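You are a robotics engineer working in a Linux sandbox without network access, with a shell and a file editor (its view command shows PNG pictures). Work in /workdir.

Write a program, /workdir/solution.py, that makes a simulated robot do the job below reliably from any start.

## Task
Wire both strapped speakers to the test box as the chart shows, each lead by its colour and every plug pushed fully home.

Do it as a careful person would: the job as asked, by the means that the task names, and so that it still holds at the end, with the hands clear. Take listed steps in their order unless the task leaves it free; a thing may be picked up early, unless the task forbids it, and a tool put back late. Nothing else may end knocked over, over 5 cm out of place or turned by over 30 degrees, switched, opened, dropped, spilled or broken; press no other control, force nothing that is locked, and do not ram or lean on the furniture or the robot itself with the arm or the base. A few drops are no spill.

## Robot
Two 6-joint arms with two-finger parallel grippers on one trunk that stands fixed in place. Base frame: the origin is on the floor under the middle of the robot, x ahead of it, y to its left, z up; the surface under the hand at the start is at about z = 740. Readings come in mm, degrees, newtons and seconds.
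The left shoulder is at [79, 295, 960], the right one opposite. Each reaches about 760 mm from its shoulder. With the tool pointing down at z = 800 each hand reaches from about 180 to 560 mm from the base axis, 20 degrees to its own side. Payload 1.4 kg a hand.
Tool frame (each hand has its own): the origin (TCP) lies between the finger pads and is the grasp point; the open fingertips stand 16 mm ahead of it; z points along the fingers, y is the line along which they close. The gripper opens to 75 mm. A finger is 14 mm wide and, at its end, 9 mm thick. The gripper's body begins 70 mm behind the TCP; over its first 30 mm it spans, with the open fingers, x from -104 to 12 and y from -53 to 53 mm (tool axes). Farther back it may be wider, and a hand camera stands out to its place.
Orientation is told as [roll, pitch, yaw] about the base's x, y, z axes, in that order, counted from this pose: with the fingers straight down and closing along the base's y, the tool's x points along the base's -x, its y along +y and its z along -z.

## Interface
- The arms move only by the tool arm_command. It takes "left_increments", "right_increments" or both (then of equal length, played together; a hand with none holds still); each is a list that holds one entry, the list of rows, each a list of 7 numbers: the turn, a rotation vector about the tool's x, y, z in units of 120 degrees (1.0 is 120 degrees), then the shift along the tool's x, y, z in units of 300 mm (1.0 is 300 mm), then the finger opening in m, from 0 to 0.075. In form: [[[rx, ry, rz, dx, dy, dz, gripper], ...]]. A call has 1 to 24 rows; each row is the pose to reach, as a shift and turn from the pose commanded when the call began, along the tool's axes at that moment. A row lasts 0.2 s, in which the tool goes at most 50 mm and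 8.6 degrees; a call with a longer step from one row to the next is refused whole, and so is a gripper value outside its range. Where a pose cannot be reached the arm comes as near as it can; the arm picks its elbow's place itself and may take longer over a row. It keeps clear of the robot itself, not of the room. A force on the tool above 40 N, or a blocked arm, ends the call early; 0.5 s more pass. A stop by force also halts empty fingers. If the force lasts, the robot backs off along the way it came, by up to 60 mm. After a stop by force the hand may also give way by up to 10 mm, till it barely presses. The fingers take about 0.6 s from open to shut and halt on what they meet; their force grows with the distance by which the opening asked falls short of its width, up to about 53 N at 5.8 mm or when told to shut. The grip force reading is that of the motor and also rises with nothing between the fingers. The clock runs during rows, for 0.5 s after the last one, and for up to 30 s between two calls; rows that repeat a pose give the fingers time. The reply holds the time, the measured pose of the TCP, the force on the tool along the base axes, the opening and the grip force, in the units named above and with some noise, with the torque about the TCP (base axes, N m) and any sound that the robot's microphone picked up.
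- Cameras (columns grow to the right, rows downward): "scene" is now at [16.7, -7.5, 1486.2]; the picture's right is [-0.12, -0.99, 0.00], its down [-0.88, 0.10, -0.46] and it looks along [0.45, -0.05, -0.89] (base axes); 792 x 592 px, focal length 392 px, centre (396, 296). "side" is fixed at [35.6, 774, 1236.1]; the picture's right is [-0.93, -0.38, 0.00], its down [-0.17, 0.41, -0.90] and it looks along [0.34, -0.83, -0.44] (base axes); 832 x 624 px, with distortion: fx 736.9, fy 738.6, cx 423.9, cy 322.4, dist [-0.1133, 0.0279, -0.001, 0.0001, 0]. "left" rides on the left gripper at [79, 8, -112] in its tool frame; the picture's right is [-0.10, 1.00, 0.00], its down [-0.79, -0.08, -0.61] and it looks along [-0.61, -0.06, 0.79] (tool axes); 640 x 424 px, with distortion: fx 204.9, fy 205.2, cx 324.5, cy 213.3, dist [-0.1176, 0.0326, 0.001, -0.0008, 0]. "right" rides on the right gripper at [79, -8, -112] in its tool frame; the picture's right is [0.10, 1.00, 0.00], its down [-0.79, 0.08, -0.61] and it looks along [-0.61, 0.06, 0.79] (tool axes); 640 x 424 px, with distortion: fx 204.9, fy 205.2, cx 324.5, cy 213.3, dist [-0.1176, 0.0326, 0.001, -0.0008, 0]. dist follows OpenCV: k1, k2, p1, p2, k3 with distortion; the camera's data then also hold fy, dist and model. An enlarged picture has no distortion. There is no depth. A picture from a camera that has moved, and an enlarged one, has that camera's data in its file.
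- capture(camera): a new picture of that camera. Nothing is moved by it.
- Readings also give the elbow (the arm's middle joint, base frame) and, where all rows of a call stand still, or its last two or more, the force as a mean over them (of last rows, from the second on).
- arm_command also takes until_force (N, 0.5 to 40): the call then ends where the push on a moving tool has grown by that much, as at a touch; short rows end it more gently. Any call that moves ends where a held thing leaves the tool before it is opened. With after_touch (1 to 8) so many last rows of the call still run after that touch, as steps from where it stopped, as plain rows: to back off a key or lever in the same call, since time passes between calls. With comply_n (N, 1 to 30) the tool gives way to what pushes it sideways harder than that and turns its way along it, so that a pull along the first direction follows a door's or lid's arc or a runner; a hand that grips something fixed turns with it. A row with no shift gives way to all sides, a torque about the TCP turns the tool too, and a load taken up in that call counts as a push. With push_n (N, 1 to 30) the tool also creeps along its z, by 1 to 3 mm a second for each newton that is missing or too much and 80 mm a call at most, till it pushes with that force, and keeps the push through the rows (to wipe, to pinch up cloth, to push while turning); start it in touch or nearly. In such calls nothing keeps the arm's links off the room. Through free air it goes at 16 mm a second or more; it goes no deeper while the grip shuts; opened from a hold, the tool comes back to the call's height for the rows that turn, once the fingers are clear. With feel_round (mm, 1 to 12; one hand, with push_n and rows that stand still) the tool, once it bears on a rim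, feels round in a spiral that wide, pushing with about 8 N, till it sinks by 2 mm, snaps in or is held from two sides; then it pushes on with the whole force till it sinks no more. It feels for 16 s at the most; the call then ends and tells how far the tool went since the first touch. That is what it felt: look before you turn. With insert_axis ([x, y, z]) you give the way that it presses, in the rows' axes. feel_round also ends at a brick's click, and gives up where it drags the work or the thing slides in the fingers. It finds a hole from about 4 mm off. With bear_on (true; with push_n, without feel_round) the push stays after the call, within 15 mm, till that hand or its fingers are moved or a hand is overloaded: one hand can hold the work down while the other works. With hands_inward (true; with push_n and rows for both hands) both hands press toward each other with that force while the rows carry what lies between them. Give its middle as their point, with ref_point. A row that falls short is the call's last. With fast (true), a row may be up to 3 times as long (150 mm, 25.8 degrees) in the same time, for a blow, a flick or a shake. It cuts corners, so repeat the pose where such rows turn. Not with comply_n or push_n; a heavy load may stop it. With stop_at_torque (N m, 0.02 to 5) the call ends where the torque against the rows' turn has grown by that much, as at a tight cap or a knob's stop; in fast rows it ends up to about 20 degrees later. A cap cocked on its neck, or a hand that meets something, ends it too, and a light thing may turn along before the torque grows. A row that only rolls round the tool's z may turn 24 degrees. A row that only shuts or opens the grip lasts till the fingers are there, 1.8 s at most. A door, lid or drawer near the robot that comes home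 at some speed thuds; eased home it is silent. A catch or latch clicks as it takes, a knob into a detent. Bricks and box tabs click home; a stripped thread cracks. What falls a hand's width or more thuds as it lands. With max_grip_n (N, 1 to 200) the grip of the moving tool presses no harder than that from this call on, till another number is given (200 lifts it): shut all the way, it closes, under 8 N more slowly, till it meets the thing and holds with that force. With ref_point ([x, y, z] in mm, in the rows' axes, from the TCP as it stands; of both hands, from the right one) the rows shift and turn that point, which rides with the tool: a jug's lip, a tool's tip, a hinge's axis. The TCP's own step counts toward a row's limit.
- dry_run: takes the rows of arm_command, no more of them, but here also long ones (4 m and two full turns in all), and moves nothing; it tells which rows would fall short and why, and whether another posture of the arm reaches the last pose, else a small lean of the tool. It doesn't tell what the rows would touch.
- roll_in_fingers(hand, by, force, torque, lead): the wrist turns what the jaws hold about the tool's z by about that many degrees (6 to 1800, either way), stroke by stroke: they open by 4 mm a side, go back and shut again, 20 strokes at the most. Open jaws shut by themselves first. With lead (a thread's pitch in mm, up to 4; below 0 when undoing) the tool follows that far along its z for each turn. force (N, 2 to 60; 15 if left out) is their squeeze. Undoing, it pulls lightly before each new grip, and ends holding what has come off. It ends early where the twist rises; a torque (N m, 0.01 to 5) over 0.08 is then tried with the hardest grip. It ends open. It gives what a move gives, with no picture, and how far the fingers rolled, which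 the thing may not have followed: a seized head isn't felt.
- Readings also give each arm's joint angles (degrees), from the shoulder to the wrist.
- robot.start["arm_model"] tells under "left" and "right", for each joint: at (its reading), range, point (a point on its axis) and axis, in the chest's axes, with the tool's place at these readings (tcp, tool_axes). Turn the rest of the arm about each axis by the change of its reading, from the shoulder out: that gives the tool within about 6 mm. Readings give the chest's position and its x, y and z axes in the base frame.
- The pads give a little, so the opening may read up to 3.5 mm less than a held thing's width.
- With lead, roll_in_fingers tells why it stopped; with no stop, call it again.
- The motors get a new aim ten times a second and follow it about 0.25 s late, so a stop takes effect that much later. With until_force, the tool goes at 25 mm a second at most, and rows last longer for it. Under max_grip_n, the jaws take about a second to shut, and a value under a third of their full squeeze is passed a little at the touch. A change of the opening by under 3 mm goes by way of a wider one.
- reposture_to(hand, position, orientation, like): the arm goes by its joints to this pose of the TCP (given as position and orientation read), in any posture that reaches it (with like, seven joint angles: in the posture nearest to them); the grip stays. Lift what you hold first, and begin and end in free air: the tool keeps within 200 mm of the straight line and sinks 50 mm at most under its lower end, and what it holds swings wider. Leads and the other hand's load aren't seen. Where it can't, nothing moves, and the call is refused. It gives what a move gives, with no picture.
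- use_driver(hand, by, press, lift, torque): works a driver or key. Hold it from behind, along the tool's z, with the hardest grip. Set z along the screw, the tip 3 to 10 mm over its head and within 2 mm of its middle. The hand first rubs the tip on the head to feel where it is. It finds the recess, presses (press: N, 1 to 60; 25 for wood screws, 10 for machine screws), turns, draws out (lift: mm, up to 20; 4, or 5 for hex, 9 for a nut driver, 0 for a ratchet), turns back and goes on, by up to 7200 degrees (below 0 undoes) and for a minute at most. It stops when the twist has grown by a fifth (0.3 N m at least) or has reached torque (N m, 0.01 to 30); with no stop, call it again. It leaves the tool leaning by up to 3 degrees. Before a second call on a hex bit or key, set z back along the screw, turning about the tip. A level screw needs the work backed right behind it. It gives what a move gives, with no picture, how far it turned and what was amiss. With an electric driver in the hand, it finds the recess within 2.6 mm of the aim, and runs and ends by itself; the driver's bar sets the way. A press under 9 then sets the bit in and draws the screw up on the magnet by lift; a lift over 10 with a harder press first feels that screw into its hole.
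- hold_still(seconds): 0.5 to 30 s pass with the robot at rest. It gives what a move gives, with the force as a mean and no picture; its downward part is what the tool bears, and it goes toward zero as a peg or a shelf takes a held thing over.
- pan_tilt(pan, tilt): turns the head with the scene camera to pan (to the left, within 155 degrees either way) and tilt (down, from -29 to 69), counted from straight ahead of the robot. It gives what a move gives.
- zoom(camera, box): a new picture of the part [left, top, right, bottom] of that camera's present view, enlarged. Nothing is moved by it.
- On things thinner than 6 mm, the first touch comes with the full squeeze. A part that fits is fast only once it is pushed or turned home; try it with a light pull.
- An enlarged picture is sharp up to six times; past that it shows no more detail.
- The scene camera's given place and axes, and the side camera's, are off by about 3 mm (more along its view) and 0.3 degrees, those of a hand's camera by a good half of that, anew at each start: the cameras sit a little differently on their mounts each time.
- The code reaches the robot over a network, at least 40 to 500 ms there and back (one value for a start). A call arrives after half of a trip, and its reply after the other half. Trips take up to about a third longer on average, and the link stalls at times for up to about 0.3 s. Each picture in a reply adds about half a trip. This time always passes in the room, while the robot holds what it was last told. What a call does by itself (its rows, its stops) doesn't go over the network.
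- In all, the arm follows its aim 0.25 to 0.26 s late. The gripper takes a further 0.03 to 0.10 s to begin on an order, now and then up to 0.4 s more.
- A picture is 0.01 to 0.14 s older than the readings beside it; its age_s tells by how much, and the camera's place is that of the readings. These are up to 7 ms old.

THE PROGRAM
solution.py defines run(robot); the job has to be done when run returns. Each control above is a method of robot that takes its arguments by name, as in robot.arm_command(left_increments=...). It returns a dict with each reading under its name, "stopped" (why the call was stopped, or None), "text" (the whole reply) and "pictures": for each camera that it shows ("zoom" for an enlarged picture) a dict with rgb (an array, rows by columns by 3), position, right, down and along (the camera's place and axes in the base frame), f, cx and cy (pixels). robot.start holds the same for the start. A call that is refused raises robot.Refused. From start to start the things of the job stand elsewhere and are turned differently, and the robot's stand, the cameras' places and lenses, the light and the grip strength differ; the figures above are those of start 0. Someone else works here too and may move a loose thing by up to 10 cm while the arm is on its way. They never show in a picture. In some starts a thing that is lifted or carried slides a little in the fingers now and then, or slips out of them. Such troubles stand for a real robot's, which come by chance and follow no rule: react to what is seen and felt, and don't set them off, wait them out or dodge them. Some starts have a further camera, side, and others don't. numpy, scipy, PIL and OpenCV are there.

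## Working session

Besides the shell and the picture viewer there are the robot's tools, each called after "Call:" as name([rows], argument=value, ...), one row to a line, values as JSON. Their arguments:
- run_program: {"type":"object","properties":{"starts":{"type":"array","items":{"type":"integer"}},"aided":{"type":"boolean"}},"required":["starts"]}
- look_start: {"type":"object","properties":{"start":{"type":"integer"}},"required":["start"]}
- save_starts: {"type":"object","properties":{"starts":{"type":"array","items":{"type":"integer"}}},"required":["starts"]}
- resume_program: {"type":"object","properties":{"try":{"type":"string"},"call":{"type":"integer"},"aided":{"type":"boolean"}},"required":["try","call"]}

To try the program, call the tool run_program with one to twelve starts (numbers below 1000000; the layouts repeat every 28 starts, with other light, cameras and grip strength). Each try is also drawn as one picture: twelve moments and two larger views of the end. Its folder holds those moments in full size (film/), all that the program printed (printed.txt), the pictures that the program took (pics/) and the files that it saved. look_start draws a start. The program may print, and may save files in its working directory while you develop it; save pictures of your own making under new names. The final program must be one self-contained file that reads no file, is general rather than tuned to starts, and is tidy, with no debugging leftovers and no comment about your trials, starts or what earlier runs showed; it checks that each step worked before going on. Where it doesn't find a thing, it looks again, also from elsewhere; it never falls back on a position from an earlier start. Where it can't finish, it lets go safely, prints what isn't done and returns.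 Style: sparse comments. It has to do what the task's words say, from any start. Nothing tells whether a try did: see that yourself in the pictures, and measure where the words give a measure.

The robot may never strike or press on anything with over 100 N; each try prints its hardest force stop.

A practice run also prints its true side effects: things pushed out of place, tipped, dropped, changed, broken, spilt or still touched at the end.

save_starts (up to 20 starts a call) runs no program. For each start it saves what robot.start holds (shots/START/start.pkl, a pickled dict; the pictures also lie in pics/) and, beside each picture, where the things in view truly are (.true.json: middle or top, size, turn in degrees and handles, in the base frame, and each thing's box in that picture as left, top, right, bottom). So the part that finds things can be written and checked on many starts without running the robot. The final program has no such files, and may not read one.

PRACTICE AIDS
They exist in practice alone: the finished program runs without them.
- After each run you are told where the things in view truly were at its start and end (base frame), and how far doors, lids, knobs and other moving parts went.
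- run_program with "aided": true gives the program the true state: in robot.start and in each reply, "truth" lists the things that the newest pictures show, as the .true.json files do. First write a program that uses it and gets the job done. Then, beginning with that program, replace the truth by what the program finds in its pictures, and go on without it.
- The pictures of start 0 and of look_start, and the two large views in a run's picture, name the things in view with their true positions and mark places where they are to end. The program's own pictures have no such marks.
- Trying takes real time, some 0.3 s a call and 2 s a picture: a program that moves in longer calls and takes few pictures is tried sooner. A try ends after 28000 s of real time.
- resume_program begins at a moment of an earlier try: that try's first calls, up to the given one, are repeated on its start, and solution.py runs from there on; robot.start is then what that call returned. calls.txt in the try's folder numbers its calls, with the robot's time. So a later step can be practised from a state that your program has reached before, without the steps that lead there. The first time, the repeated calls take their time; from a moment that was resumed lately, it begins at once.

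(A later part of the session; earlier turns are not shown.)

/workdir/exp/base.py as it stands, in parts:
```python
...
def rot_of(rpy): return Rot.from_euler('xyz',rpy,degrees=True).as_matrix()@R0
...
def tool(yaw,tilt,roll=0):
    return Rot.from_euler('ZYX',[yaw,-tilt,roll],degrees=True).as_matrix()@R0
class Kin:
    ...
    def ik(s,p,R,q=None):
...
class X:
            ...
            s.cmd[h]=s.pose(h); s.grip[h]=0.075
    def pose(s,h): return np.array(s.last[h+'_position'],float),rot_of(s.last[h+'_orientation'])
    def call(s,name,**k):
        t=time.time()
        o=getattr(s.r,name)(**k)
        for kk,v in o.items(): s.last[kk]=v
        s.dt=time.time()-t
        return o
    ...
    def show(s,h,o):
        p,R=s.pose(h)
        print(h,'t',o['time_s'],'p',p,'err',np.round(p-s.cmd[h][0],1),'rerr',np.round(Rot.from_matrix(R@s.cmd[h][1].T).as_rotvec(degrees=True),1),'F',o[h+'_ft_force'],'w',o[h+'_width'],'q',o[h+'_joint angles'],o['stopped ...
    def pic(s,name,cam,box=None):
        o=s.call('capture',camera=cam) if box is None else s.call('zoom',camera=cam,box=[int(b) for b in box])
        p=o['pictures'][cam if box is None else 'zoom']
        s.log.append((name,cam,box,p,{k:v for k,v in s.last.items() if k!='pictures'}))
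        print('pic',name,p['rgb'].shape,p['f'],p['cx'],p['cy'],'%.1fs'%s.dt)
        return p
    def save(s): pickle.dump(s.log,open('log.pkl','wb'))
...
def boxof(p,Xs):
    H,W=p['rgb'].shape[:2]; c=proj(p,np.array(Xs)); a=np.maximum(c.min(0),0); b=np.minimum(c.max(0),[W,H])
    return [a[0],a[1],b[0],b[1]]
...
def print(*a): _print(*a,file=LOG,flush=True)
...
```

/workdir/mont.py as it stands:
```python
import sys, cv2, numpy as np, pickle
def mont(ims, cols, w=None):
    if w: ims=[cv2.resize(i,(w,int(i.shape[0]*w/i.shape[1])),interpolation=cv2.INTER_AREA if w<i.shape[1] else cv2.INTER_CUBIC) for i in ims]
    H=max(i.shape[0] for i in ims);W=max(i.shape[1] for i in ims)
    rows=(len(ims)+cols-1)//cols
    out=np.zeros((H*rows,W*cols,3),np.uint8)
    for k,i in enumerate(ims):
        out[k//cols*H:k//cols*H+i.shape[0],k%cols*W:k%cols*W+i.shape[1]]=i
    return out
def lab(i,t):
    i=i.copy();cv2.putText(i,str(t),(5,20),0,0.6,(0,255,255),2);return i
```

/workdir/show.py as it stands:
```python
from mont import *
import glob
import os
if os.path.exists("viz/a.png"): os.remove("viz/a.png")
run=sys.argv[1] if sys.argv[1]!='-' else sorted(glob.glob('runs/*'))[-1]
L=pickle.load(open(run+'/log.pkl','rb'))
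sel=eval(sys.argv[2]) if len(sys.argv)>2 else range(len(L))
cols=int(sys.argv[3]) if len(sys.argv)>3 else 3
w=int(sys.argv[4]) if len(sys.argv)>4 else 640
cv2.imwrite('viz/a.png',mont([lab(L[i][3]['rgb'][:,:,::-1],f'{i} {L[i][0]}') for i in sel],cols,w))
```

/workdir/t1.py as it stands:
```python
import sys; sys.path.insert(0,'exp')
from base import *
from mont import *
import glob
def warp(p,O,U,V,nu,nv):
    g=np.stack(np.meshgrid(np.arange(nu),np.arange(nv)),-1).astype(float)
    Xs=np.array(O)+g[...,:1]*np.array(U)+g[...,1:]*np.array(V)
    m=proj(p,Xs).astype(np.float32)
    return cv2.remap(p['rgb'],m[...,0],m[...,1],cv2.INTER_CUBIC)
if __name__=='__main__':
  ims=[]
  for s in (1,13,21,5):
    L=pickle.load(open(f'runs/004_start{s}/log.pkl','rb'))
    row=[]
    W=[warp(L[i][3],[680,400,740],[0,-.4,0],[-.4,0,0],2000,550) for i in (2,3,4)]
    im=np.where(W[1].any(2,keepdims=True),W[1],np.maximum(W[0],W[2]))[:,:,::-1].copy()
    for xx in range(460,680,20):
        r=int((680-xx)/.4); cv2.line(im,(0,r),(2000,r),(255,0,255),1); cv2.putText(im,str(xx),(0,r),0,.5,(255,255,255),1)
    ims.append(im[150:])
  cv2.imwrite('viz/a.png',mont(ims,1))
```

View /workdir/viz/a.png

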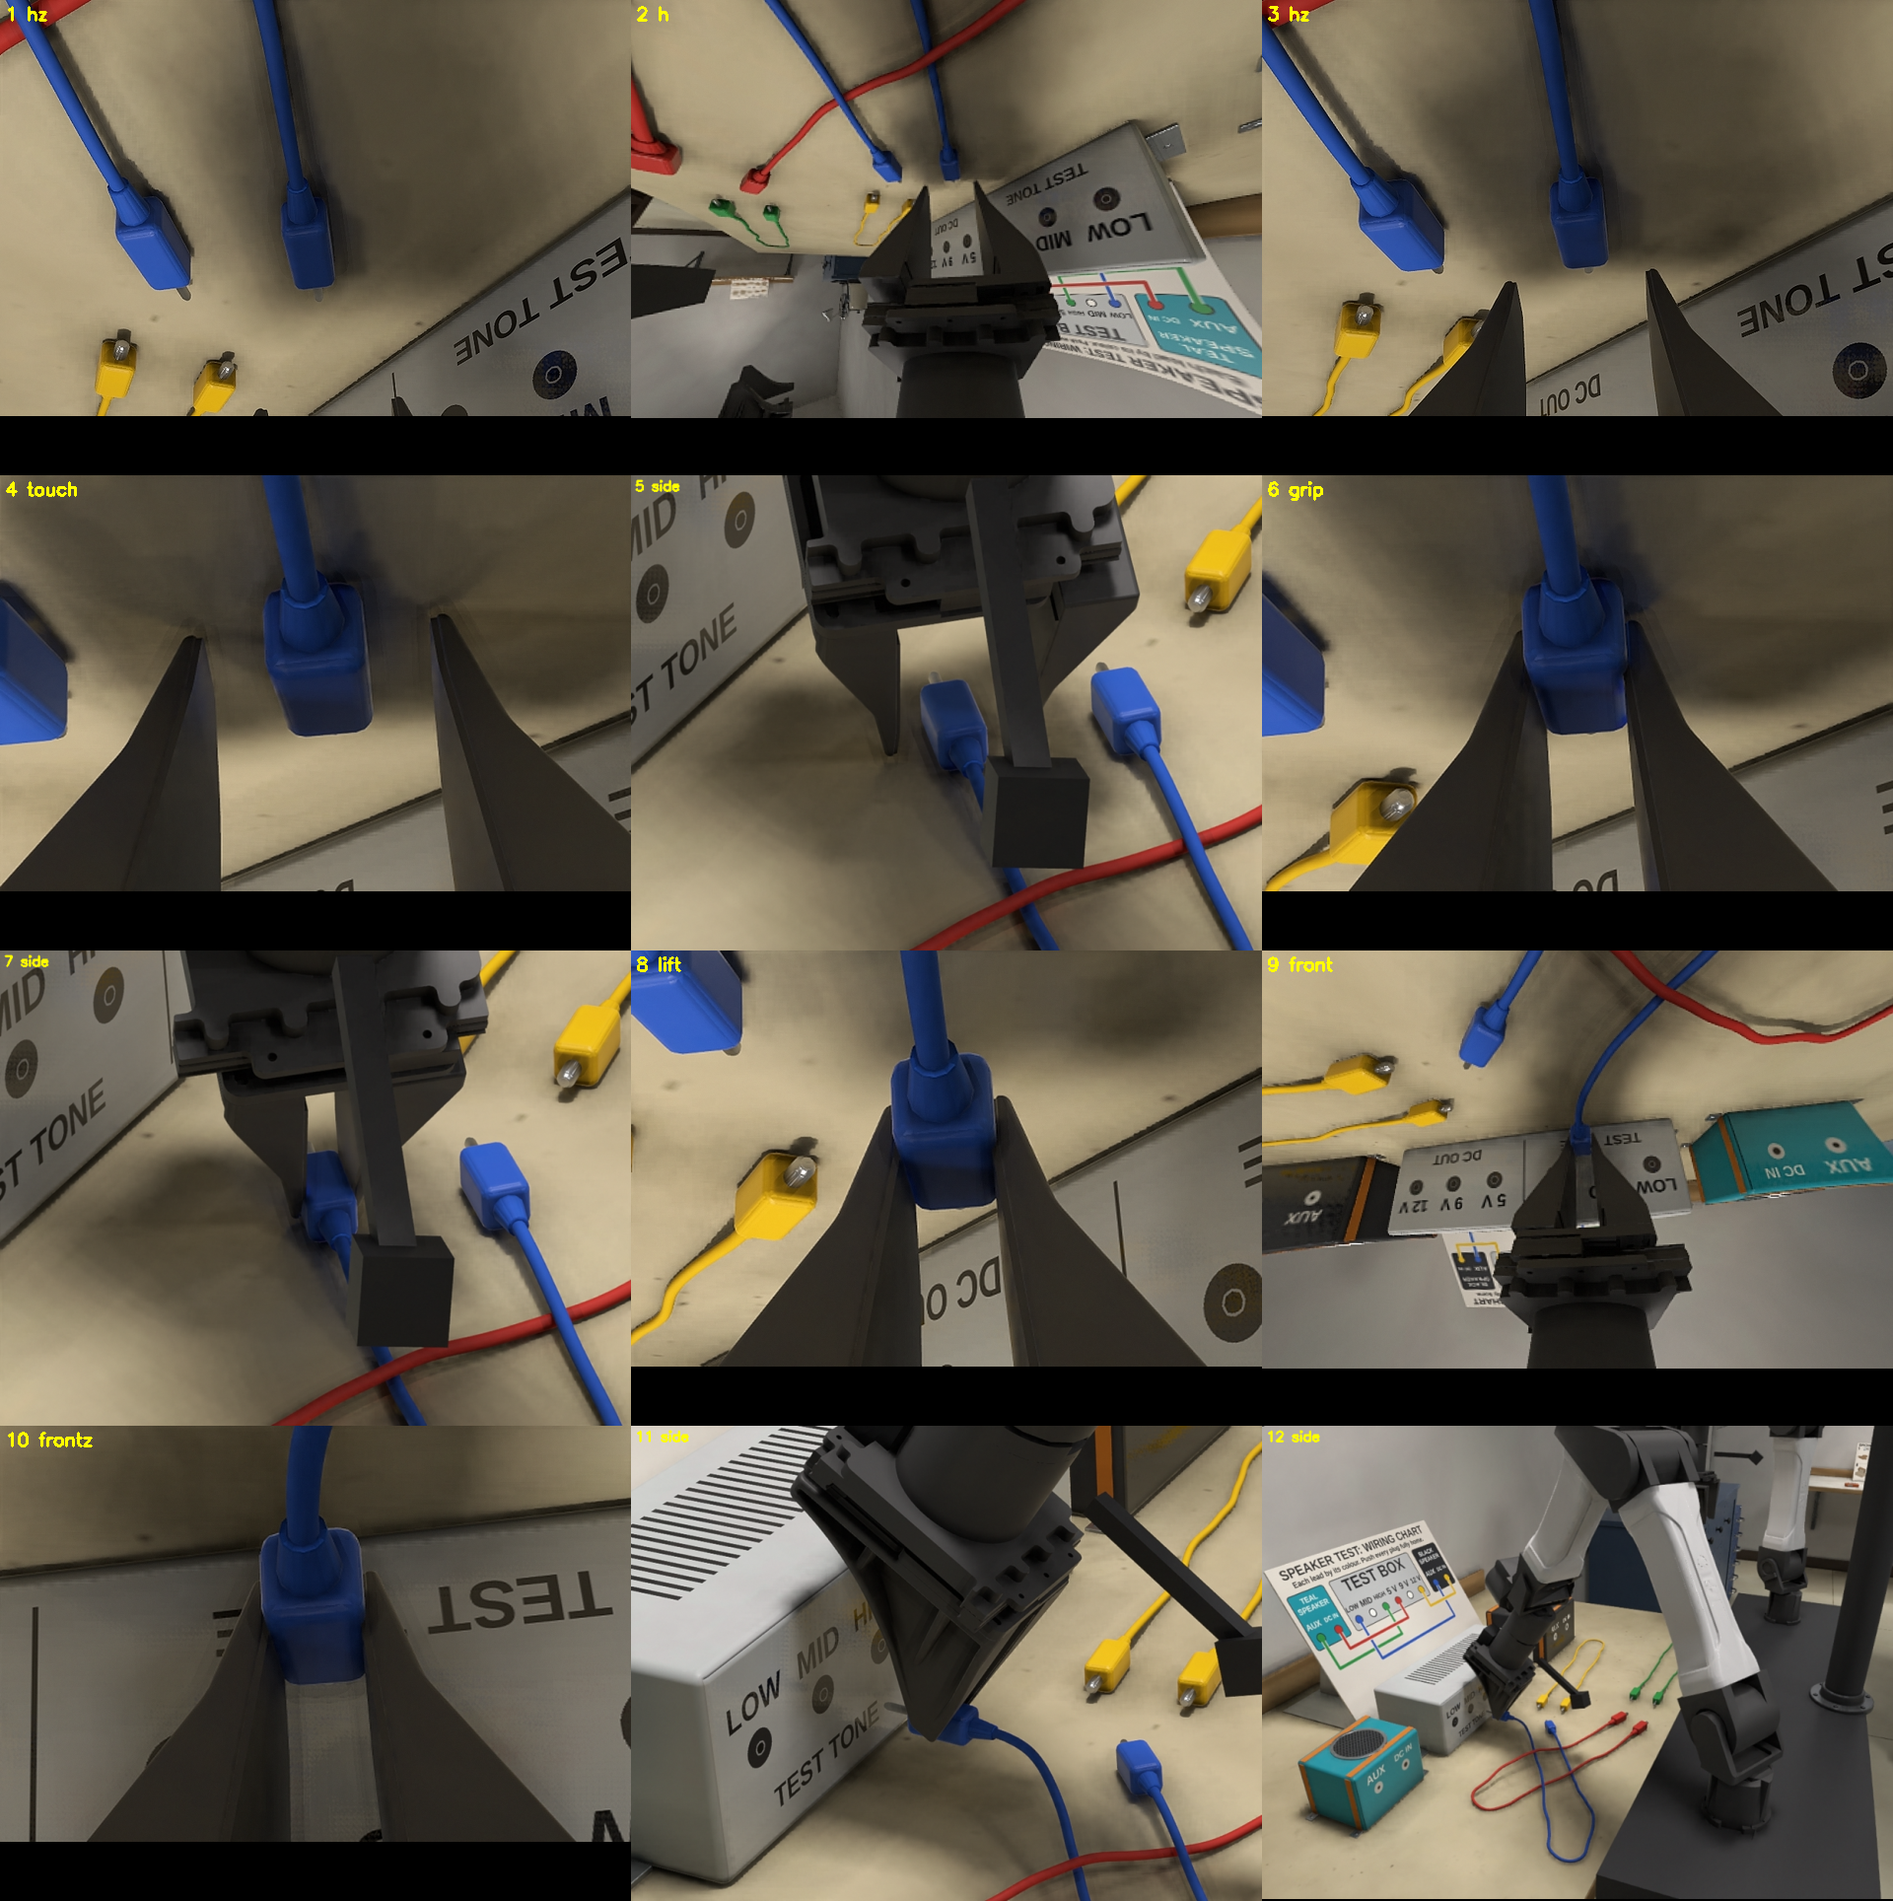

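```bash
cd /workdir; cat > t2.py <<'E'
from t1 import *
def toolview(l,h,y,x0=30,z0=-130,s=.25,n=(640,640)):
    p=l[3]; P=np.array(l[4][h+'_position']); R=rot_of(l[4][h+'_orientation'])
    im=warp(p,P+R@[x0,y,z0],R@[-s,0,0],R@[0,0,s],*n)[:,:,::-1].copy()
    im=np.clip(im.astype(float)**.6*12,0,255).astype(np.uint8)
    for v in range(-120,31,20):
        c=int((x0-v)/s); cv2.line(im,(c,0),(c,n[1]),(0,255,0) if v==0 else (255,0,255),1); cv2.putText(im,str(v),(c,12),0,.4,(0,255,255),1)
        r=int((v-z0)/s); cv2.line(im,(0,r),(n[0],r),(0,255,0) if v==0 else (255,0,255),1); cv2.putText(im,str(v),(0,r),0,.4,(0,255,255),1)
    return im
if __name__=='__main__':
    L=pickle.load(open('runs/003_start0/log.pkl','rb')); M=pickle.load(open('runs/007_start0/log.pkl','rb'))
    cv2.imwrite('viz/a.png',mont([toolview(L[5],'left',-37.5),toolview(M[11],'left',8),toolview(L[-1],'left',0)],3))
E
python3 t2.py
```

```text
(no output)
```

View /workdir/viz/a.png

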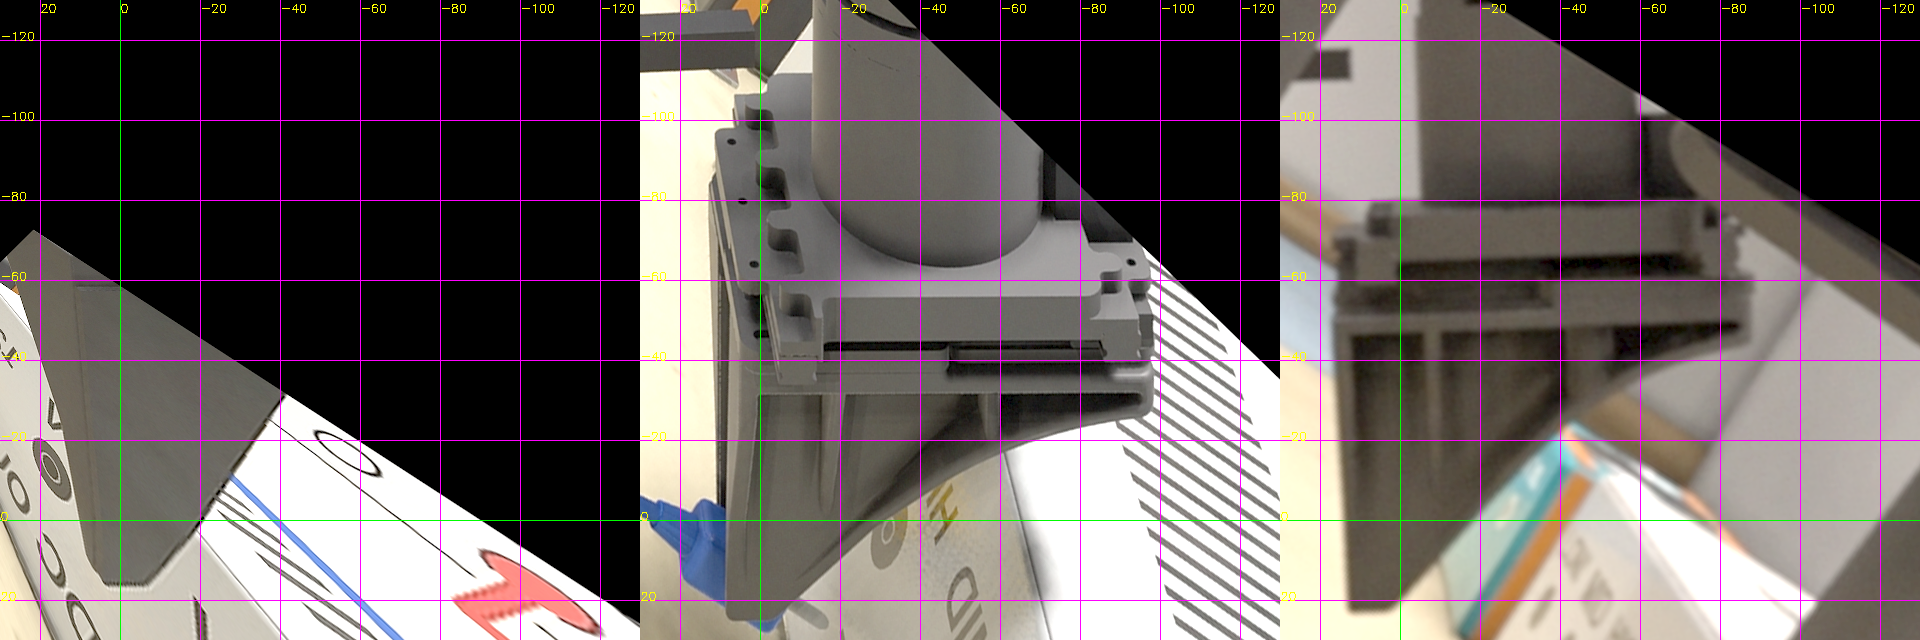

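```bash
cd /workdir
mkdir -p src; cat > src/a_geom.py <<'E'
"""Wire two speakers to a test box as the chart shows.

Lengths are in mm, angles in degrees, places in the robot's base frame.
"""
import itertools
from dataclasses import dataclass, field

import cv2
import numpy as np
from scipy import ndimage
from scipy.optimize import least_squares
from scipy.spatial import ConvexHull, cKDTree
from scipy.spatial.transform import Rotation

UP = np.array([0.0, 0.0, 1.0])
TOOL_DOWN = np.diag([-1.0, 1.0, -1.0])


# ---------------------------------------------------------------- geometry

def turn(vector):
    return cv2.Rodrigues(np.radians(np.asarray(vector, float)))[0]


def turn_vector(matrix):
    return Rotation.from_matrix(matrix).as_rotvec(degrees=True)


def frame(yaw, rise=0.0, roll=0.0):
    """Axes (ahead, left, up) of a thing that points along yaw and rises by rise."""
    return Rotation.from_euler("ZYX", [yaw, -rise, roll], degrees=True).as_matrix()


def heading(vector):
    return float(np.degrees(np.arctan2(vector[1], vector[0])))


def wrap(angle):
    return (angle + 180.0) % 360.0 - 180.0


def unit(vector):
    return vector / np.linalg.norm(vector, axis=-1, keepdims=True)


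def circle(count):
    angles = np.arange(count) * 2 * np.pi / count
    return np.stack([np.cos(angles), np.sin(angles)], -1)


class Pose:
    """A place p with axes R; a * b chains two poses, a(x) maps points."""

    def __init__(self, p=(0, 0, 0), R=np.eye(3)):
        self.p = np.array(p, float)
        self.R = np.array(R, float)

    def __call__(self, points):
        return np.asarray(points, float) @ self.R.T + self.p

    def __mul__(self, other):
        return Pose(self(other.p), self.R @ other.R)

    def inverse(self):
        return Pose(-self.R.T @ self.p, self.R.T)

    def shifted(self, offset):
        return Pose(self.p + offset, self.R)

    def nudged(self, step):
        """Shifted by step[:3] and turned by step[3:], both along its own axes."""
        return self * Pose(step[:3], turn(step[3:]))

    def toward(self, other, share):
        return Pose(self.p + share * (other.p - self.p),
                    self.R @ turn(share * turn_vector(self.R.T @ other.R)))

    def gap(self, other):
        return np.linalg.norm(other.p - self.p), np.linalg.norm(turn_vector(self.R.T @ other.R))


class View:
    """A picture with its camera model."""

    def __init__(self, data):
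        self.rgb = np.asarray(data["rgb"], np.float32)
        self.size = np.array(self.rgb.shape[1::-1], float)
        axes = np.stack([data["right"], data["down"], data["along"]], 1)
        self.pose = Pose(data["position"], Rotation.from_matrix(axes).as_matrix())
        self.f = np.array([data["f"], data.get("fy", data["f"])], float)
        self.c = np.array([data["cx"], data["cy"]], float)
        self.dist = data.get("dist")

    def project(self, points):
        local = (np.asarray(points, float) - self.pose.p) @ self.pose.R
        n = local[..., :2] / np.maximum(local[..., 2:], 1e-3)
        if self.dist is not None:
            k1, k2, p1, p2, k3 = self.dist
            u, v = n[..., 0], n[..., 1]
            r = np.minimum(u * u + v * v, 25.0)
            gain = 1 + r * (k1 + r * (k2 + r * k3))
            n = np.stack([u * gain + 2 * p1 * u * v + p2 * (r + 2 * u * u),
                          v * gain + p1 * (r + 2 * v * v) + 2 * p2 * u * v], -1)
        return n * self.f + self.c

    def inside(self, pixels, margin=0.0):
        return np.all((pixels >= margin) & (pixels <= self.size - 1 - margin), -1)

    def box_around(self, points):
        pixels = self.project(points)
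        low, high = np.maximum(pixels.min(0), 0), np.minimum(pixels.max(0), self.size)
        return [int(round(v)) for v in (*low, *high)]

    def box_at(self, point, times):
        half = self.size / times / 2
        middle = np.clip(self.project(point), half, self.size - half)
        return [int(round(v)) for v in (*(middle - half), *(middle + half))]


def sample(image, pixels):
    """Bilinear values of an image at pixels of any shape."""
    flat = np.clip(pixels, -10, 5000).astype(np.float32).reshape(-1, 2)
    padded = np.resize(flat, (-(-len(flat) // 512), 512, 2))
    values = cv2.remap(image, padded, None, cv2.INTER_LINEAR, borderMode=cv2.BORDER_REPLICATE)
    tail = image.shape[2:]
    return values.reshape(-1, *tail)[:len(flat)].reshape(pixels.shape[:-1] + tail)


def grid(first, second, third):
    return np.squeeze(np.stack(np.meshgrid(first, second, third, indexing="ij"), -1).astype(float))


E
cat > t3.py <<'E'
exec(open('src/a_geom.py').read())
import pickle,glob
from mont import *
ims=[]
for s in (13,21):
    L=pickle.load(open(f'runs/004_start{s}/log.pkl','rb'))
    X={13:454,21:547}[s]
    G=grid(X,np.arange(380,-380,-.4),np.arange(860,730,-.4)).transpose(1,0,2)
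    out=0
    for i in (2,4,3):
        v=View(L[i][3]); px=v.project(G); out=np.where(v.inside(px)[...,None],sample(v.rgb,px),out)
    im=out[:,:,::-1].astype(np.uint8).copy()
    for z in (740,785,830,845): r=int((860-z)/.4); cv2.line(im,(0,r),(2000,r),(255,0,255),1)
    ims.append(im)
L=pickle.load(open('runs/003_start0/log.pkl','rb'))
v=View(L[8][3]); im=cv2.resize(L[8][3]['rgb'][200:290,50:550,::-1],None,fx=3.8,fy=3.8,interpolation=cv2.INTER_CUBIC); ims.append(im)
cv2.imwrite('viz/a.png',mont(ims,1))
E
python3 t3.py
```

```text
(no output)
```

View /workdir/viz/a.png

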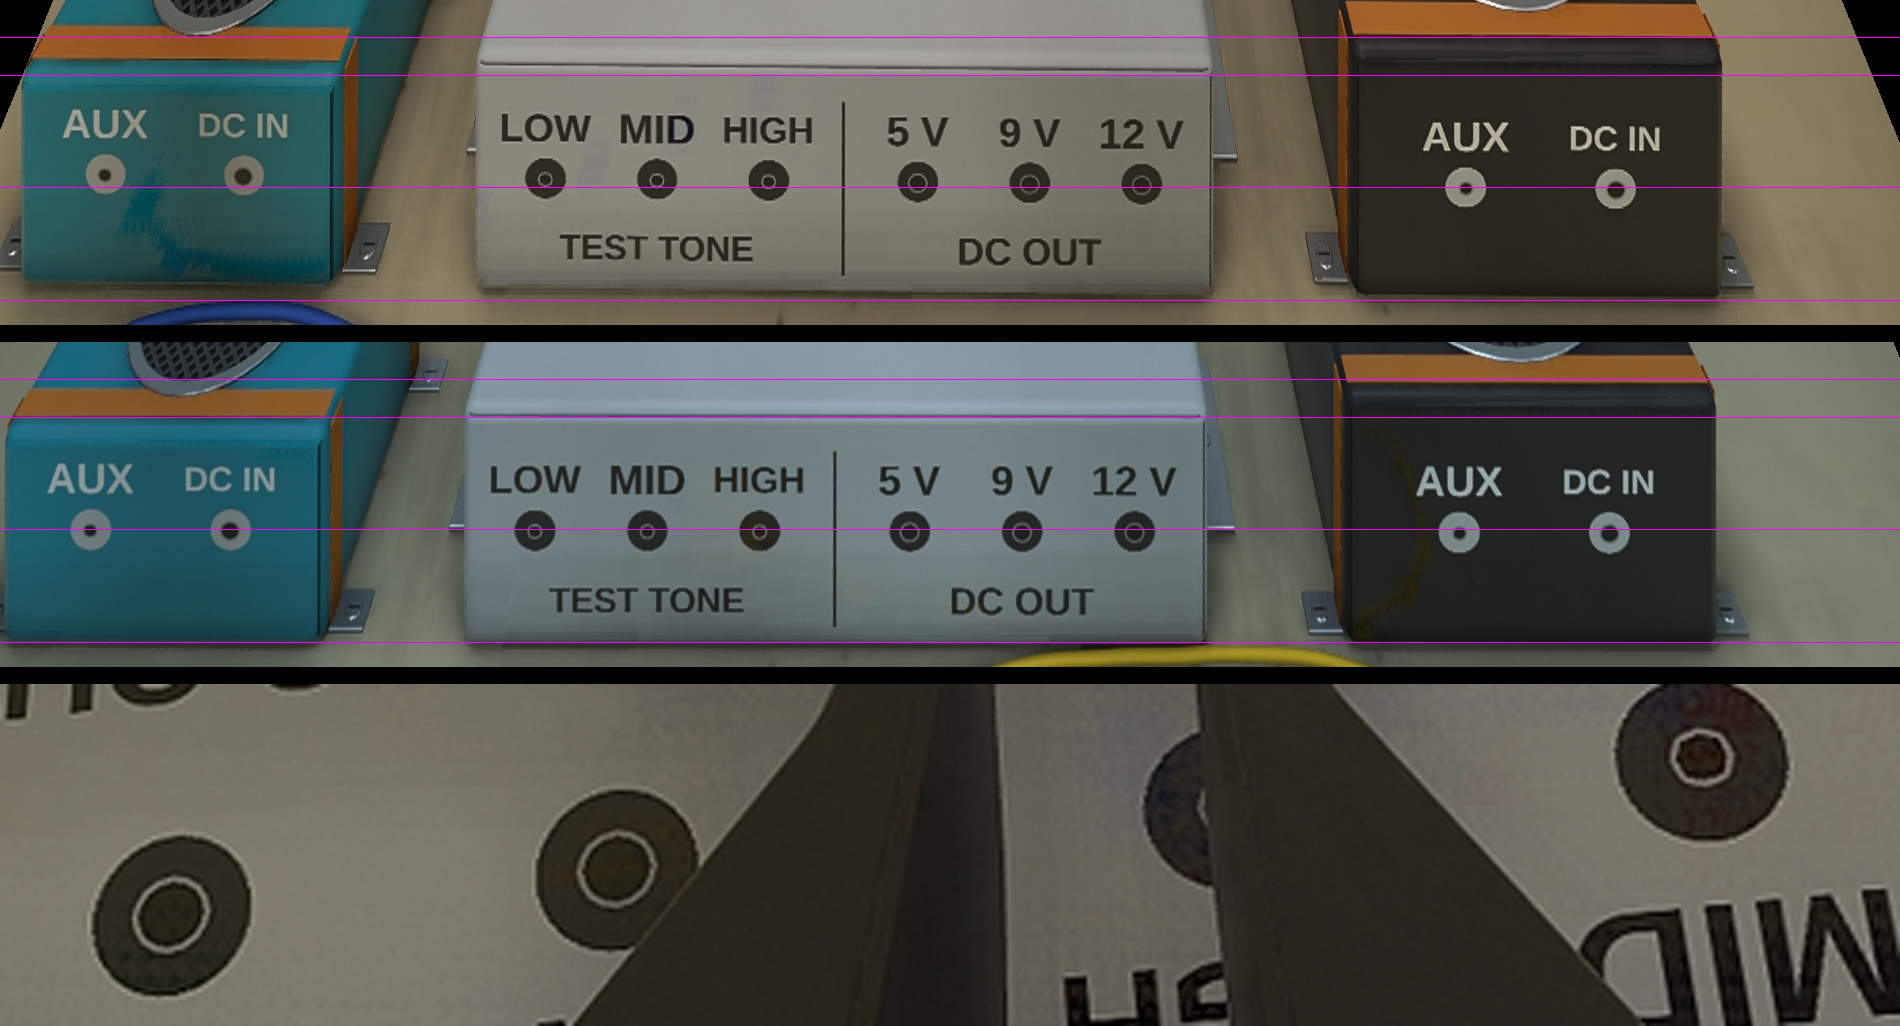

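```bash
cd /workdir; cat > src/b_bench.py <<'E'
# ---------------------------------------------------------------- sockets

TABLE_Z = 740.0
SOCKET_HEIGHT = 45.0
DISC_RADIUS = 8.0
SOCKETS = ["teal AUX", "teal DC IN", "LOW", "MID", "HIGH", "5 V", "9 V", "12 V",
           "black AUX", "black DC IN"]
BOX_SOCKETS = np.array([120.0, 75.0, 30.0, -30.0, -75.0, -120.0])
DISC_SIGN = np.array([1, 1, -1, -1, -1, -1, -1, -1, 1, 1])


def disc_contrast(view, centres, axes, rank=2):
    """How well each centre fits a light (first result) or a dark socket disc."""
    grey = view.rgb.mean(2)
    ring = circle(12) @ axes[:, 1:].T
    inner = sample(grey, view.project(centres[..., None, :] + 5.8 * ring))
    outer = sample(grey, view.project(centres[..., None, :] + 10.2 * ring))
    contrast = np.sort((inner - outer) / (inner + outer + 8), -1)
    seen = view.inside(view.project(centres), 3)
    return {1: np.clip(contrast[..., rank], 0, 0.2) * seen,
            -1: np.clip(-contrast[..., -1 - rank], 0, 0.2) * seen}


def fit_disc(view, centre, axes, sign, reach=2.5, least=0.6):
    """Centre and radius of a socket's disc in the given plane, from its rim."""
    grey = cv2.GaussianBlur(view.rgb.mean(2), (0, 0), 0.7)
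    spokes = circle(48)
    shape = np.array([0, 0, DISC_RADIUS, 0, 0], float)
    basis = np.c_[spokes, np.ones(48), spokes[:, 0] ** 2 - spokes[:, 1] ** 2, 2 * spokes.prod(1)]
    for span in (reach, 1.3):
        centre = centre + axes[:, 1:] @ shape[:2]
        shape[:2] = 0
        radii = (basis @ shape)[:, None] + np.arange(-span, span + 0.01, 0.1)
        pixels = view.project(centre + (radii[..., None] * spokes[:, None]) @ axes[:, 1:].T)
        profile = sample(grey, pixels)
        slope = -sign * ndimage.gaussian_filter1d(profile, 2.0, axis=1, order=1)
        best = slope.argmax(1)
        near = np.abs(np.arange(radii.shape[1]) - best[:, None]) <= 5
        weight = np.maximum(slope - 0.5 * slope.max(1, keepdims=True), 1e-6) * near
        found = (weight * radii).sum(1) / weight.sum(1)
        strength = slope.max(1) / (profile.mean(1) + 5)
        usable = (strength > max(0.012, 0.4 * np.percentile(strength, 75))) & view.inside(pixels).all(1)
        usable &= (best > 0) & (best < radii.shape[1] - 1)
        if usable.mean() < least:
            return None
        prior = np.diag([0, 0, 0.1, 0.15, 0.15])
        shape = np.array([0, 0, DISC_RADIUS, 0, 0], float)
        for scale in (2.0, 1.0, 0.5, 0.3, 0.2, 0.2):
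            trust = usable / (1 + ((found - basis @ shape) / scale) ** 2)
            shape = np.linalg.lstsq(np.r_[basis * trust[:, None], prior],
                                    np.r_[found * trust, prior[:, 2] * DISC_RADIUS], rcond=None)[0]
    share = np.mean(usable & (np.abs(found - basis @ shape) < 0.3))
    if share < least or abs(shape[2] / DISC_RADIUS - 1) > 0.2:
        return None
    return centre + axes[:, 1:] @ shape[:2], shape[2] + shape[3]


@dataclass
class Bench:
    """The row of devices: origin amid the box's sockets, x into their fronts."""
    pose: Pose
    along: np.ndarray

    def socket(self, index):
        return self.pose([0, self.along[index], 0])

    def sockets(self):
        return self.pose(np.outer(self.along, [0, 1, 0]))


def find_bench(view):
    """Find the box by its row of six dark discs, then a pair of light ones on each side."""
    level = TABLE_Z + SOCKET_HEIGHT
    xs, ys = np.arange(380.0, 660.0), np.arange(-520.0, 521.0)
    score = disc_contrast(view, grid(xs, ys, level), np.eye(3), rank=3)
    score = {sign: ndimage.maximum_filter(s, 3) + s for sign, s in score.items()}
    best = (0.0,)
    for yaw in np.arange(-20, 20.1, 0.5):
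        steps = np.outer(BOX_SOCKETS, frame(yaw)[:2, 1]).round().astype(int)
        total = sum(np.roll(score[-1], -step, (0, 1)) for step in steps)
        if total.max() > best[0]:
            best = (total.max(), yaw, np.unravel_index(total.argmax(), total.shape))
    if best[0] < 0.7:
        return None
    pose = Pose([xs[best[2][0]], ys[best[2][1]], level], frame(best[1]))
    light = ndimage.maximum_filter(score[1], (9, 1))
    pairs = []
    for side in (1, -1):
        offsets = side * np.arange(170.0, 420.0)
        places = pose(np.outer(offsets, [0, 1, 0]))
        line = sample(light.astype(np.float32), np.c_[places[:, 1] - ys[0], places[:, 0] - xs[0]])
        line = ndimage.uniform_filter1d(line, 3)
        value, start, gap = max((np.sqrt(line[i] * line[i + gap]), i, gap)
                                for gap in range(48, 70) for i in range(len(line) - gap))
        if value < 0.06:
            return None
        pairs.append(sorted(offsets[[start, start + gap]], reverse=True))
    return Bench(pose, np.r_[pairs[0], BOX_SOCKETS, pairs[1]])


def refine_bench(bench, views):
    """Fit the row to the discs' rims in enlarged pictures."""
    found = {}
    for view, index in itertools.product(views, range(len(SOCKETS))):
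        guess = bench.socket(index)
        if index in found or not view.inside(view.project(guess), 25):
            continue
        near = guess + grid(0, np.arange(-6, 6.1), np.arange(-9, 9.1)).reshape(-1, 3) @ bench.pose.R.T
        score = disc_contrast(view, near, bench.pose.R)[DISC_SIGN[index]]
        if score.max() < 0.03:
            continue
        disc = fit_disc(view, np.average(near, 0, score ** 4), bench.pose.R, DISC_SIGN[index])
        if disc:
            ray = disc[0] - view.pose.p
            found[index] = view.pose.p + ray * (guess[2] - view.pose.p[2]) / ray[2]
    box = [i for i in found if DISC_SIGN[i] < 0]
    if len(box) < 3 or len(found) < 7:
        return None
    points = np.array(list(found.values()))
    slope, offset = np.polyfit(points[:, 1], points[:, 0], 1)
    pose = Pose([offset, 0, points[0, 2]], frame(-np.degrees(np.arctan(slope))))
    places = {i: pose.inverse()(p)[1] for i, p in found.items()}
    scale, middle = np.polyfit(bench.along[box], [places[i] for i in box], 1)
    along = bench.along.copy()
    for i in set(found) - set(box):
        along[i] = (places[i] - middle) / scale
    return Bench(Pose(pose([0, middle, 0]), pose.R), along)


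def match_sockets(view, bench, reach):
    """Pixels and apparent sizes of the sockets in a hand's picture, whose pose is off by up to reach."""
    ys, zs = np.arange(-420.0, 420.0, 1.5), np.arange(-reach - 15.0, reach + 15.1, 1.5)
    plane = grid(0, ys, zs)
    score = disc_contrast(view, bench.pose(plane), bench.pose.R)
    peaks = []
    for sign, values in score.items():
        labels, count = ndimage.label(ndimage.binary_dilation(values > 0.05))
        peaks += [(sign, *plane[tuple(np.round(c).astype(int))][1:])
                  for c in ndimage.center_of_mass(values ** 2, labels, range(1, count + 1))]
    discs = [(sign, fit_disc(view, bench.pose([0, y, z]), bench.pose.R, sign)) for sign, y, z in peaks[:40]]
    discs = [(sign, *disc) for sign, disc in discs if disc]
    if not discs:
        return []
    signs = np.array([d[0] for d in discs])
    places = bench.pose.inverse()(np.array([d[1] for d in discs]))[:, 1:]
    foot = bench.pose.inverse()(view.pose.p)
    slack = reach * (1 + ((bench.along - foot[1]) / foot[0]) ** 2 * 0.6)
    offsets = places[None] - np.c_[bench.along, np.zeros(len(SOCKETS))][:, None]
    allowed = (DISC_SIGN[:, None] == signs) & (np.linalg.norm(offsets, axis=2) < slack[:, None])
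    candidates = list(zip(*np.nonzero(allowed)))

    # To first order a wrong camera pose bends the row like this; keep the largest set that agrees.
    u = (bench.along - foot[1]) / foot[0]
    zero = np.zeros_like(u)
    bend = np.stack([np.c_[u ** 0, zero, 0.7 * u, zero, 0.7 * u * u],
                     np.c_[zero, u ** 0, zero, 0.7 * u, zero]], 1) * reach / 2
    best = (-np.inf, [])
    for seed in itertools.chain(itertools.combinations(candidates, 1), itertools.combinations(candidates, 2)):
        chosen = list(seed)
        if len({i for i, _ in chosen}) < len(chosen) or len({j for _, j in chosen}) < len(chosen):
            continue
        while True:
            rows = np.concatenate([bend[i] / (1 + u[i] ** 2) for i, _ in chosen])
            seen = np.concatenate([offsets[i, j] / (1 + u[i] ** 2) for i, j in chosen])
            spread = np.linalg.inv(rows.T @ rows + np.eye(5))
            state = spread @ rows.T @ seen
            cost = np.sum((rows @ state - seen) ** 2) + state @ state
            best = max(best, (10 * len(chosen) - cost, list(chosen)))
            misses = []
            for i, j in candidates:
                if all(i != a and j != b for a, b in chosen):
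                    miss = offsets[i, j] - bend[i] @ state
                    room = bend[i] @ spread @ bend[i].T + np.eye(2) * (1 + u[i] ** 2) ** 2
                    misses.append((miss @ np.linalg.solve(room, miss), i, j))
            if not misses or min(misses)[0] > 10:
                break
            chosen.append(min(misses)[1:])
    return [(i, view.project(discs[j][1]), discs[j][2]) for i, j in best[1]]


E
cat > t4.py <<'E'
exec(open('src/a_geom.py').read());exec(open('src/b_bench.py').read())
import pickle,glob,time
np.set_printoptions(precision=1,suppress=True,linewidth=200)
for f in sorted(glob.glob('runs/004_*/log.pkl')):
    L=pickle.load(open(f,'rb')); t=time.time()
    b=find_bench(View(L[1][3]))
    if b is None: print(f,None); continue
    c=refine_bench(b,[View(L[i][3]) for i in (3,2,4)])
    print(f[9:16],b.pose.p,c.pose.p,round(heading(c.pose.R[:,0]),2),b.along[[0,1,8,9]],c.along[[0,1,8,9]],round(time.time()-t,1))
L=pickle.load(open('runs/003_start0/log.pkl','rb'))
b=find_bench(View(L[1][3])); print(b.pose.p,b.along)
for l in L[4:]+pickle.load(open('runs/007_start0/log.pkl','rb')):
    if l[1] in('left','right'):
        v=View(l[3]); t=time.time(); m=match_sockets(v,b,25)
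        print(l[0],[(int(i),(px-v.project(b.socket(i))).round(1).tolist(),round(float(r),2)) for i,px,r in m],round(time.time()-t,1))
E
python3 t4.py
```

```text
start1/ [456.  45. 785.] [456.   46.1 785. ] 0.28 [ 301.  244. -251. -312.] [ 297.5  241.6 -250.  -310.1] 1.6
start13 [456.  43. 785.] [455.7  43.1 785. ] -0.35 [ 298.  242. -250. -310.] [ 298.1  242.  -249.6 -309.5] 1.3
start17 [457.  45. 785.] [456.2  44.  785. ] -0.27 [ 299.  243. -253. -313.] [ 298.   242.  -249.7 -309.7] 1.7
start19 [ 497. -103.  785.] [ 496.7 -102.3  785. ] -0.08 [ 299.  243. -250. -310.] [ 298.1  242.  -249.6 -310. ] 1.7
start21 [547.  45. 785.] [546.7  46.3 785. ] -0.09 [ 300.  244. -250. -306.] [ 297.9  241.9 -249.7 -309.7] 1.9
start23 [553. 101. 785.] [552.4 101.1 785. ] 0.24 [ 299.  243. -251. -311.] [ 297.7  241.8 -249.9 -310. ] 1.7
start26 [546.  48. 785.] [545.   47.6 785. ] 0.25 [ 296.  241. -249. -306.] [ 297.8  241.8 -249.8 -309.8] 1.3
start3/ [447.  44. 785.] [446.6  43.7 785. ] -0.03 [ 301.  244. -254. -315.] [ 297.6  241.7 -249.9 -310. ] 1.4
start4/ [551.  44. 785.] [550.9  45.2 785. ] -0.1 [ 302.  246. -250. -311.] [ 298.2  242.1 -249.5 -309.4] 1.3
start5/ [554. -58. 785.] [553.9 -59.6 785. ] 0.15 [ 296.  241. -252. -312.] [ 297.4  241.6 -250.1 -310.3] 1.2
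start7/ [453. -52. 785.] [452.9 -51.6 785. ] 0.11 [ 299.  243. -251. -310.] [ 297.9  241.9 -249.7 -309.7] 1.4
start8/ [506. -59. 785.] [505.5 -58.8 785. ] -0.07 [ 300.  244. -252. -312.] [ 297.7  241.8 -249.9 -310. ] 1.3
[502.  50. 785.] [ 301.  245.  120.   75.   30.  -30.  -75. -120. -252. -312.]
l [(8, [-4.3, 9.9], 7.45), (2, [-7.3, 2.6], 8.37), (3, [-8.0, 3.7], 7.68), (4, [-8.3, 4.8], 8.15), (5, [-8.4, 6.3], 8.31), (7, [-7.5, 8.1], 7.76)] 0.4
lz [(7, [-20.8, 24.6], 7.92), (6, [-21.6, 22.0], 7.92), (5, [-22.2, 19.3], 8.02), (4, [-22.1, 15.5], 8.16), (3, [-21.7, 12.6], 8.07), (2, [-20.9, 9.5], 8.29)] 0.2
l2 [(9, [0.5, 12.1], 7.14), (0, [-4.4, -1.9], 8.52), (8, [-1.2, 11.1], 7.49), (2, [-6.6, 3.3], 8.52), (3, [-7.5, 4.6], 8.03), (1, [-5.7, -0.4], 8.31), (5, [-7.9, 7.4], 7.73), (6, [-7.1, 8.5], 8.01), (7, [-6.1, 9.3], 7.67)] 0.4
lz2 [(6, [-19.8, 26.0], 7.88), (2, [-19.2, 11.3], 8.34), (3, [-20.8, 14.9], 8.07), (5, [-21.3, 22.8], 7.93)] 0.1
r [(8, [-5.5, 13.9], 7.81)] 0.2
rz [(7, [-2.1, 4.9], 8.24)] 0.2
h [(5, [-5.8, 8.2], 8.5), (4, [-8.5, 9.2], 8.04), (2, [-15.6, 11.5], 8.14), (3, [-11.4, 10.1], 8.01)] 0.2
hz [(3, [-32.1, 30.2], 7.99)] 0.1
h [(6, [-4.6, 7.0], 8.05), (5, [-6.2, 7.4], 7.96), (2, [-17.9, 10.4], 8.24), (3, [-12.9, 9.2], 8.13)] 0.2
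hz [(3, [-38.1, 27.7], 8.03)] 0.1
touch [] 0.1
grip [] 0.1
lift [(4, [-39.0, 47.0], 8.06)] 0.1
front [(8, [-4.3, 11.7], 7.32), (0, [-7.2, -0.4], 8.33), (2, [-9.9, 4.9], 8.16), (1, [-8.4, 1.0], 8.38), (7, [-8.0, 9.7], 7.8), (6, [-9.2, 9.1], 7.94), (5, [-10.4, 8.4], 7.95)] 0.4
frontz [] 0.1
```

```bash
cd /workdir
cat > exp/e5.py <<'E'
def run(robot):
    x=X(robot); rng=np.random.default_rng(1)
    pickle.dump({k:v for k,v in robot.start.items() if k!='pictures'},open('start.pkl','wb'))
    def go(h,P,R):
        p0,Q=x.cmd[h]; A=Pose(p0,Q); B=Pose(P,R); d,a=A.gap(B); n=int(max(d/900,a/160))+1
        for i in range(n):
            C=A.toward(B,(i+1)/n); x.call('arm_command',**{h+'_increments':[x.rows(h,C.p,C.R,g=0.0,hold=0)]})
    try:
        go('left',[250,450,1020],tool(0,0)); go('right',[250,-450,1020],tool(0,0))
        x.call('pan_tilt',pan=0,tilt=60)
        s=x.pic('s','scene')
        a=x.pic('all','scene',boxof(s,[[150,430,740],[150,-430,740],[700,0,800]]))
        b=find_bench(View(a))
        vs=[View(x.pic('d','scene',View(s).box_at(b.pose([0,y,0]),s['f'] and 2000/s['f']))) for y in (0,250,-270)]
        b=refine_bench(b,vs); pickle.dump((b.pose.p,b.pose.R,b.along),open('bench.pkl','wb'))
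        for h,sg in (('left',1),('right',-1)):
            K=Kin(robot.start['arm_model'][h],np.array(robot.start['chest position']))
            n=0; go(h,[350,sg*300,950],tool(0,30))
            while n<16:
                P=np.array([b.pose.p[0]-rng.uniform(70,170),sg*rng.uniform(-80,330),rng.uniform(810,890)]); yaw=rng.uniform(-25,25) if n<10 else -sg*rng.uniform(25,70)
                if n>=10: P[0]=min(P[0],b.pose.p[0]-120)
                R=tool(yaw,rng.uniform(20,42))
                if K.ik(P,R)[1]>1: continue
                n+=1; go(h,P,R); x.pic(h,h)
                if n in (3,8):
                    for d in ([0,30,0],[0,-30,0],[0,0,30],[0,0,-20]):
                        go(h,P+d,R); go(h,P,R); x.pic(h+'b',h)
            go(h,[300,sg*300,980],tool(0,20)); go(h,[250,sg*450,1020],tool(0,0))
    finally: x.save()
E
cat src/a_geom.py src/b_bench.py exp/base.py exp/e5.py > solution.py
```

```text
(no output)
```

Call:
run_program(starts=[0,4,7], aided=true)

```text
start 0: the program ran to its end; ended at 139 s after 126 calls; force stops 0; side effects: none; picture: runs/008_start0/film.png
truly, at the start (base frame, mm): green audio lead middle [266.0, -272.0, 743.0]; green audio plug middle [247.0, -99.0, 747.0], turned -56.0 degrees; green audio plug middle [291.0, -100.0, 747.0], turned -56.0 degrees; blue audio lead middle [297.0, 210.0, 744.0]; blue audio plug middle [386.0, 65.0, 747.0], turned -49.0 degrees; blue audio plug middle [427.0, 89.0, 747.0], turned 110.0 degrees; red power lead middle [336.0, 157.0, 744.0]; red power plug middle [248.0, 9.0, 747.0], turned -59.0 degrees; red power plug middle [291.0, -7.0, 747.0], turned 173.0 degrees; yellow power lead middle [435.0, -183.0, 743.0]; yellow power plug middle [393.0, -16.0, 747.0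], turned 111.0 degrees; yellow power plug middle [437.0, -11.0, 747.0], turned 142.0 degrees
truly, at the end (base frame, mm): green audio lead middle [266.0, -272.0, 743.0]; green audio plug middle [247.0, -99.0, 747.0], turned -56.0 degrees; green audio plug middle [291.0, -100.0, 747.0], turned -56.0 degrees; blue audio lead middle [297.0, 210.0, 744.0]; blue audio plug middle [386.0, 65.0, 747.0], turned -49.0 degrees; blue audio plug middle [427.0, 89.0, 747.0], turned 110.0 degrees; red power lead middle [336.0, 157.0, 744.0]; red power plug middle [248.0, 9.0, 747.0], turned -59.0 degrees; red power plug middle [291.0, -7.0, 747.0], turned 173.0 degrees; yellow power lead middle [435.0, -183.0, 743.0]; yellow power plug middle [393.0, -16.0, 747.0], turned 111.0 degrees; yellow power plug middle [437.0, -11.0, 747.0], turned 142.0 degrees

start 4: the program ran to its end; ended at 112 s after 126 calls; force stops 0; side effects: none; picture: runs/008_start4/film.png
truly, at the start (base frame, mm): green audio lead middle [480.0, -307.0, 743.0]; green audio plug middle [437.0, -139.0, 747.0], turned 93.0 degrees; green audio plug middle [481.0, -134.0, 747.0], turned -21.0 degrees; blue audio lead middle [510.0, 309.0, 743.0]; blue audio plug middle [476.0, 141.0, 747.0], turned 102.0 degrees; blue audio plug middle [511.0, 133.0, 747.0], turned 85.0 degrees; red power lead middle [431.0, 216.0, 744.0]; red power plug middle [321.0, 81.0, 747.0], turned 61.0 degrees; red power plug middle [360.0, 63.0, 747.0], turned 148.0 degrees; yellow power lead middle [405.0, -139.0, 744.0]; yellow power plug middle [445.0, 26.0, 747.0], turned 65.0 degrees; yellow power plug middle [485.0, 9.0, 747.0], turned 83.0 degrees
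truly, at the end (base frame, mm): green audio lead middle [480.0, -307.0, 743.0]; green audio plug middle [437.0, -139.0, 747.0], turned 93.0 degrees; green audio plug middle [481.0, -134.0, 747.0], turned -21.0 degrees; blue audio lead middle [510.0, 309.0, 743.0]; blue audio plug middle [476.0, 141.0, 747.0], turned 102.0 degrees; blue audio plug middle [511.0, 133.0, 747.0], turned 85.0 degrees; red power lead middle [431.0, 216.0, 744.0]; red power plug middle [321.0, 81.0, 747.0], turned 61.0 degrees; red power plug middle [360.0, 63.0, 747.0], turned 148.0 degrees; yellow power lead middle [405.0, -139.0, 744.0]; yellow power plug middle [445.0, 26.0, 747.0], turned 65.0 degrees; yellow power plug middle [485.0, 9.0, 747.0], turned 83.0 degrees; radio module middle [25.0, 730.0, 760.0], turned 0.0 degrees

start 7: the program ran to its end; ended at 119 s after 126 calls; force stops 0; side effects: none; picture: runs/008_start7/film.png
truly, at the start (base frame, mm): green audio lead middle [226.0, -333.0, 743.0]; green audio plug middle [211.0, -159.0, 747.0], turned -91.0 degrees; green audio plug middle [255.0, -162.0, 747.0], turned -91.0 degrees; blue audio lead middle [416.0, 146.0, 777.0]; blue audio plug middle [336.0, 11.0, 747.0], turned 109.0 degrees; blue audio plug middle [373.0, -14.0, 747.0], turned 72.0 degrees; red power lead middle [286.0, 188.0, 743.0]; red power plug middle [191.0, 45.0, 747.0], turned 24.0 degrees; red power plug middle [231.0, 26.0, 747.0], turned 23.0 degrees; yellow power lead middle [229.0, -217.0, 743.0]; yellow power plug middle [253.0, -47.0, 747.0], turned 0.0 degrees; yellow power plug middle [296.0, -58.0, 747.0], turned 40.0 degrees
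truly, at the end (base frame, mm): green audio lead middle [226.0, -333.0, 743.0]; green audio plug middle [211.0, -159.0, 747.0], turned -91.0 degrees; green audio plug middle [255.0, -162.0, 747.0], turned -91.0 degrees; blue audio lead middle [416.0, 146.0, 777.0]; blue audio plug middle [336.0, 11.0, 747.0], turned 109.0 degrees; blue audio plug middle [373.0, -14.0, 747.0], turned 72.0 degrees; red power lead middle [286.0, 188.0, 743.0]; red power plug middle [191.0, 45.0, 747.0], turned 24.0 degrees; red power plug middle [231.0, 26.0, 747.0], turned 23.0 degrees; yellow power lead middle [229.0, -217.0, 743.0]; yellow power plug middle [253.0, -47.0, 747.0], turned 0.0 degrees; yellow power plug middle [296.0, -58.0, 747.0], turned 40.0 degrees
```

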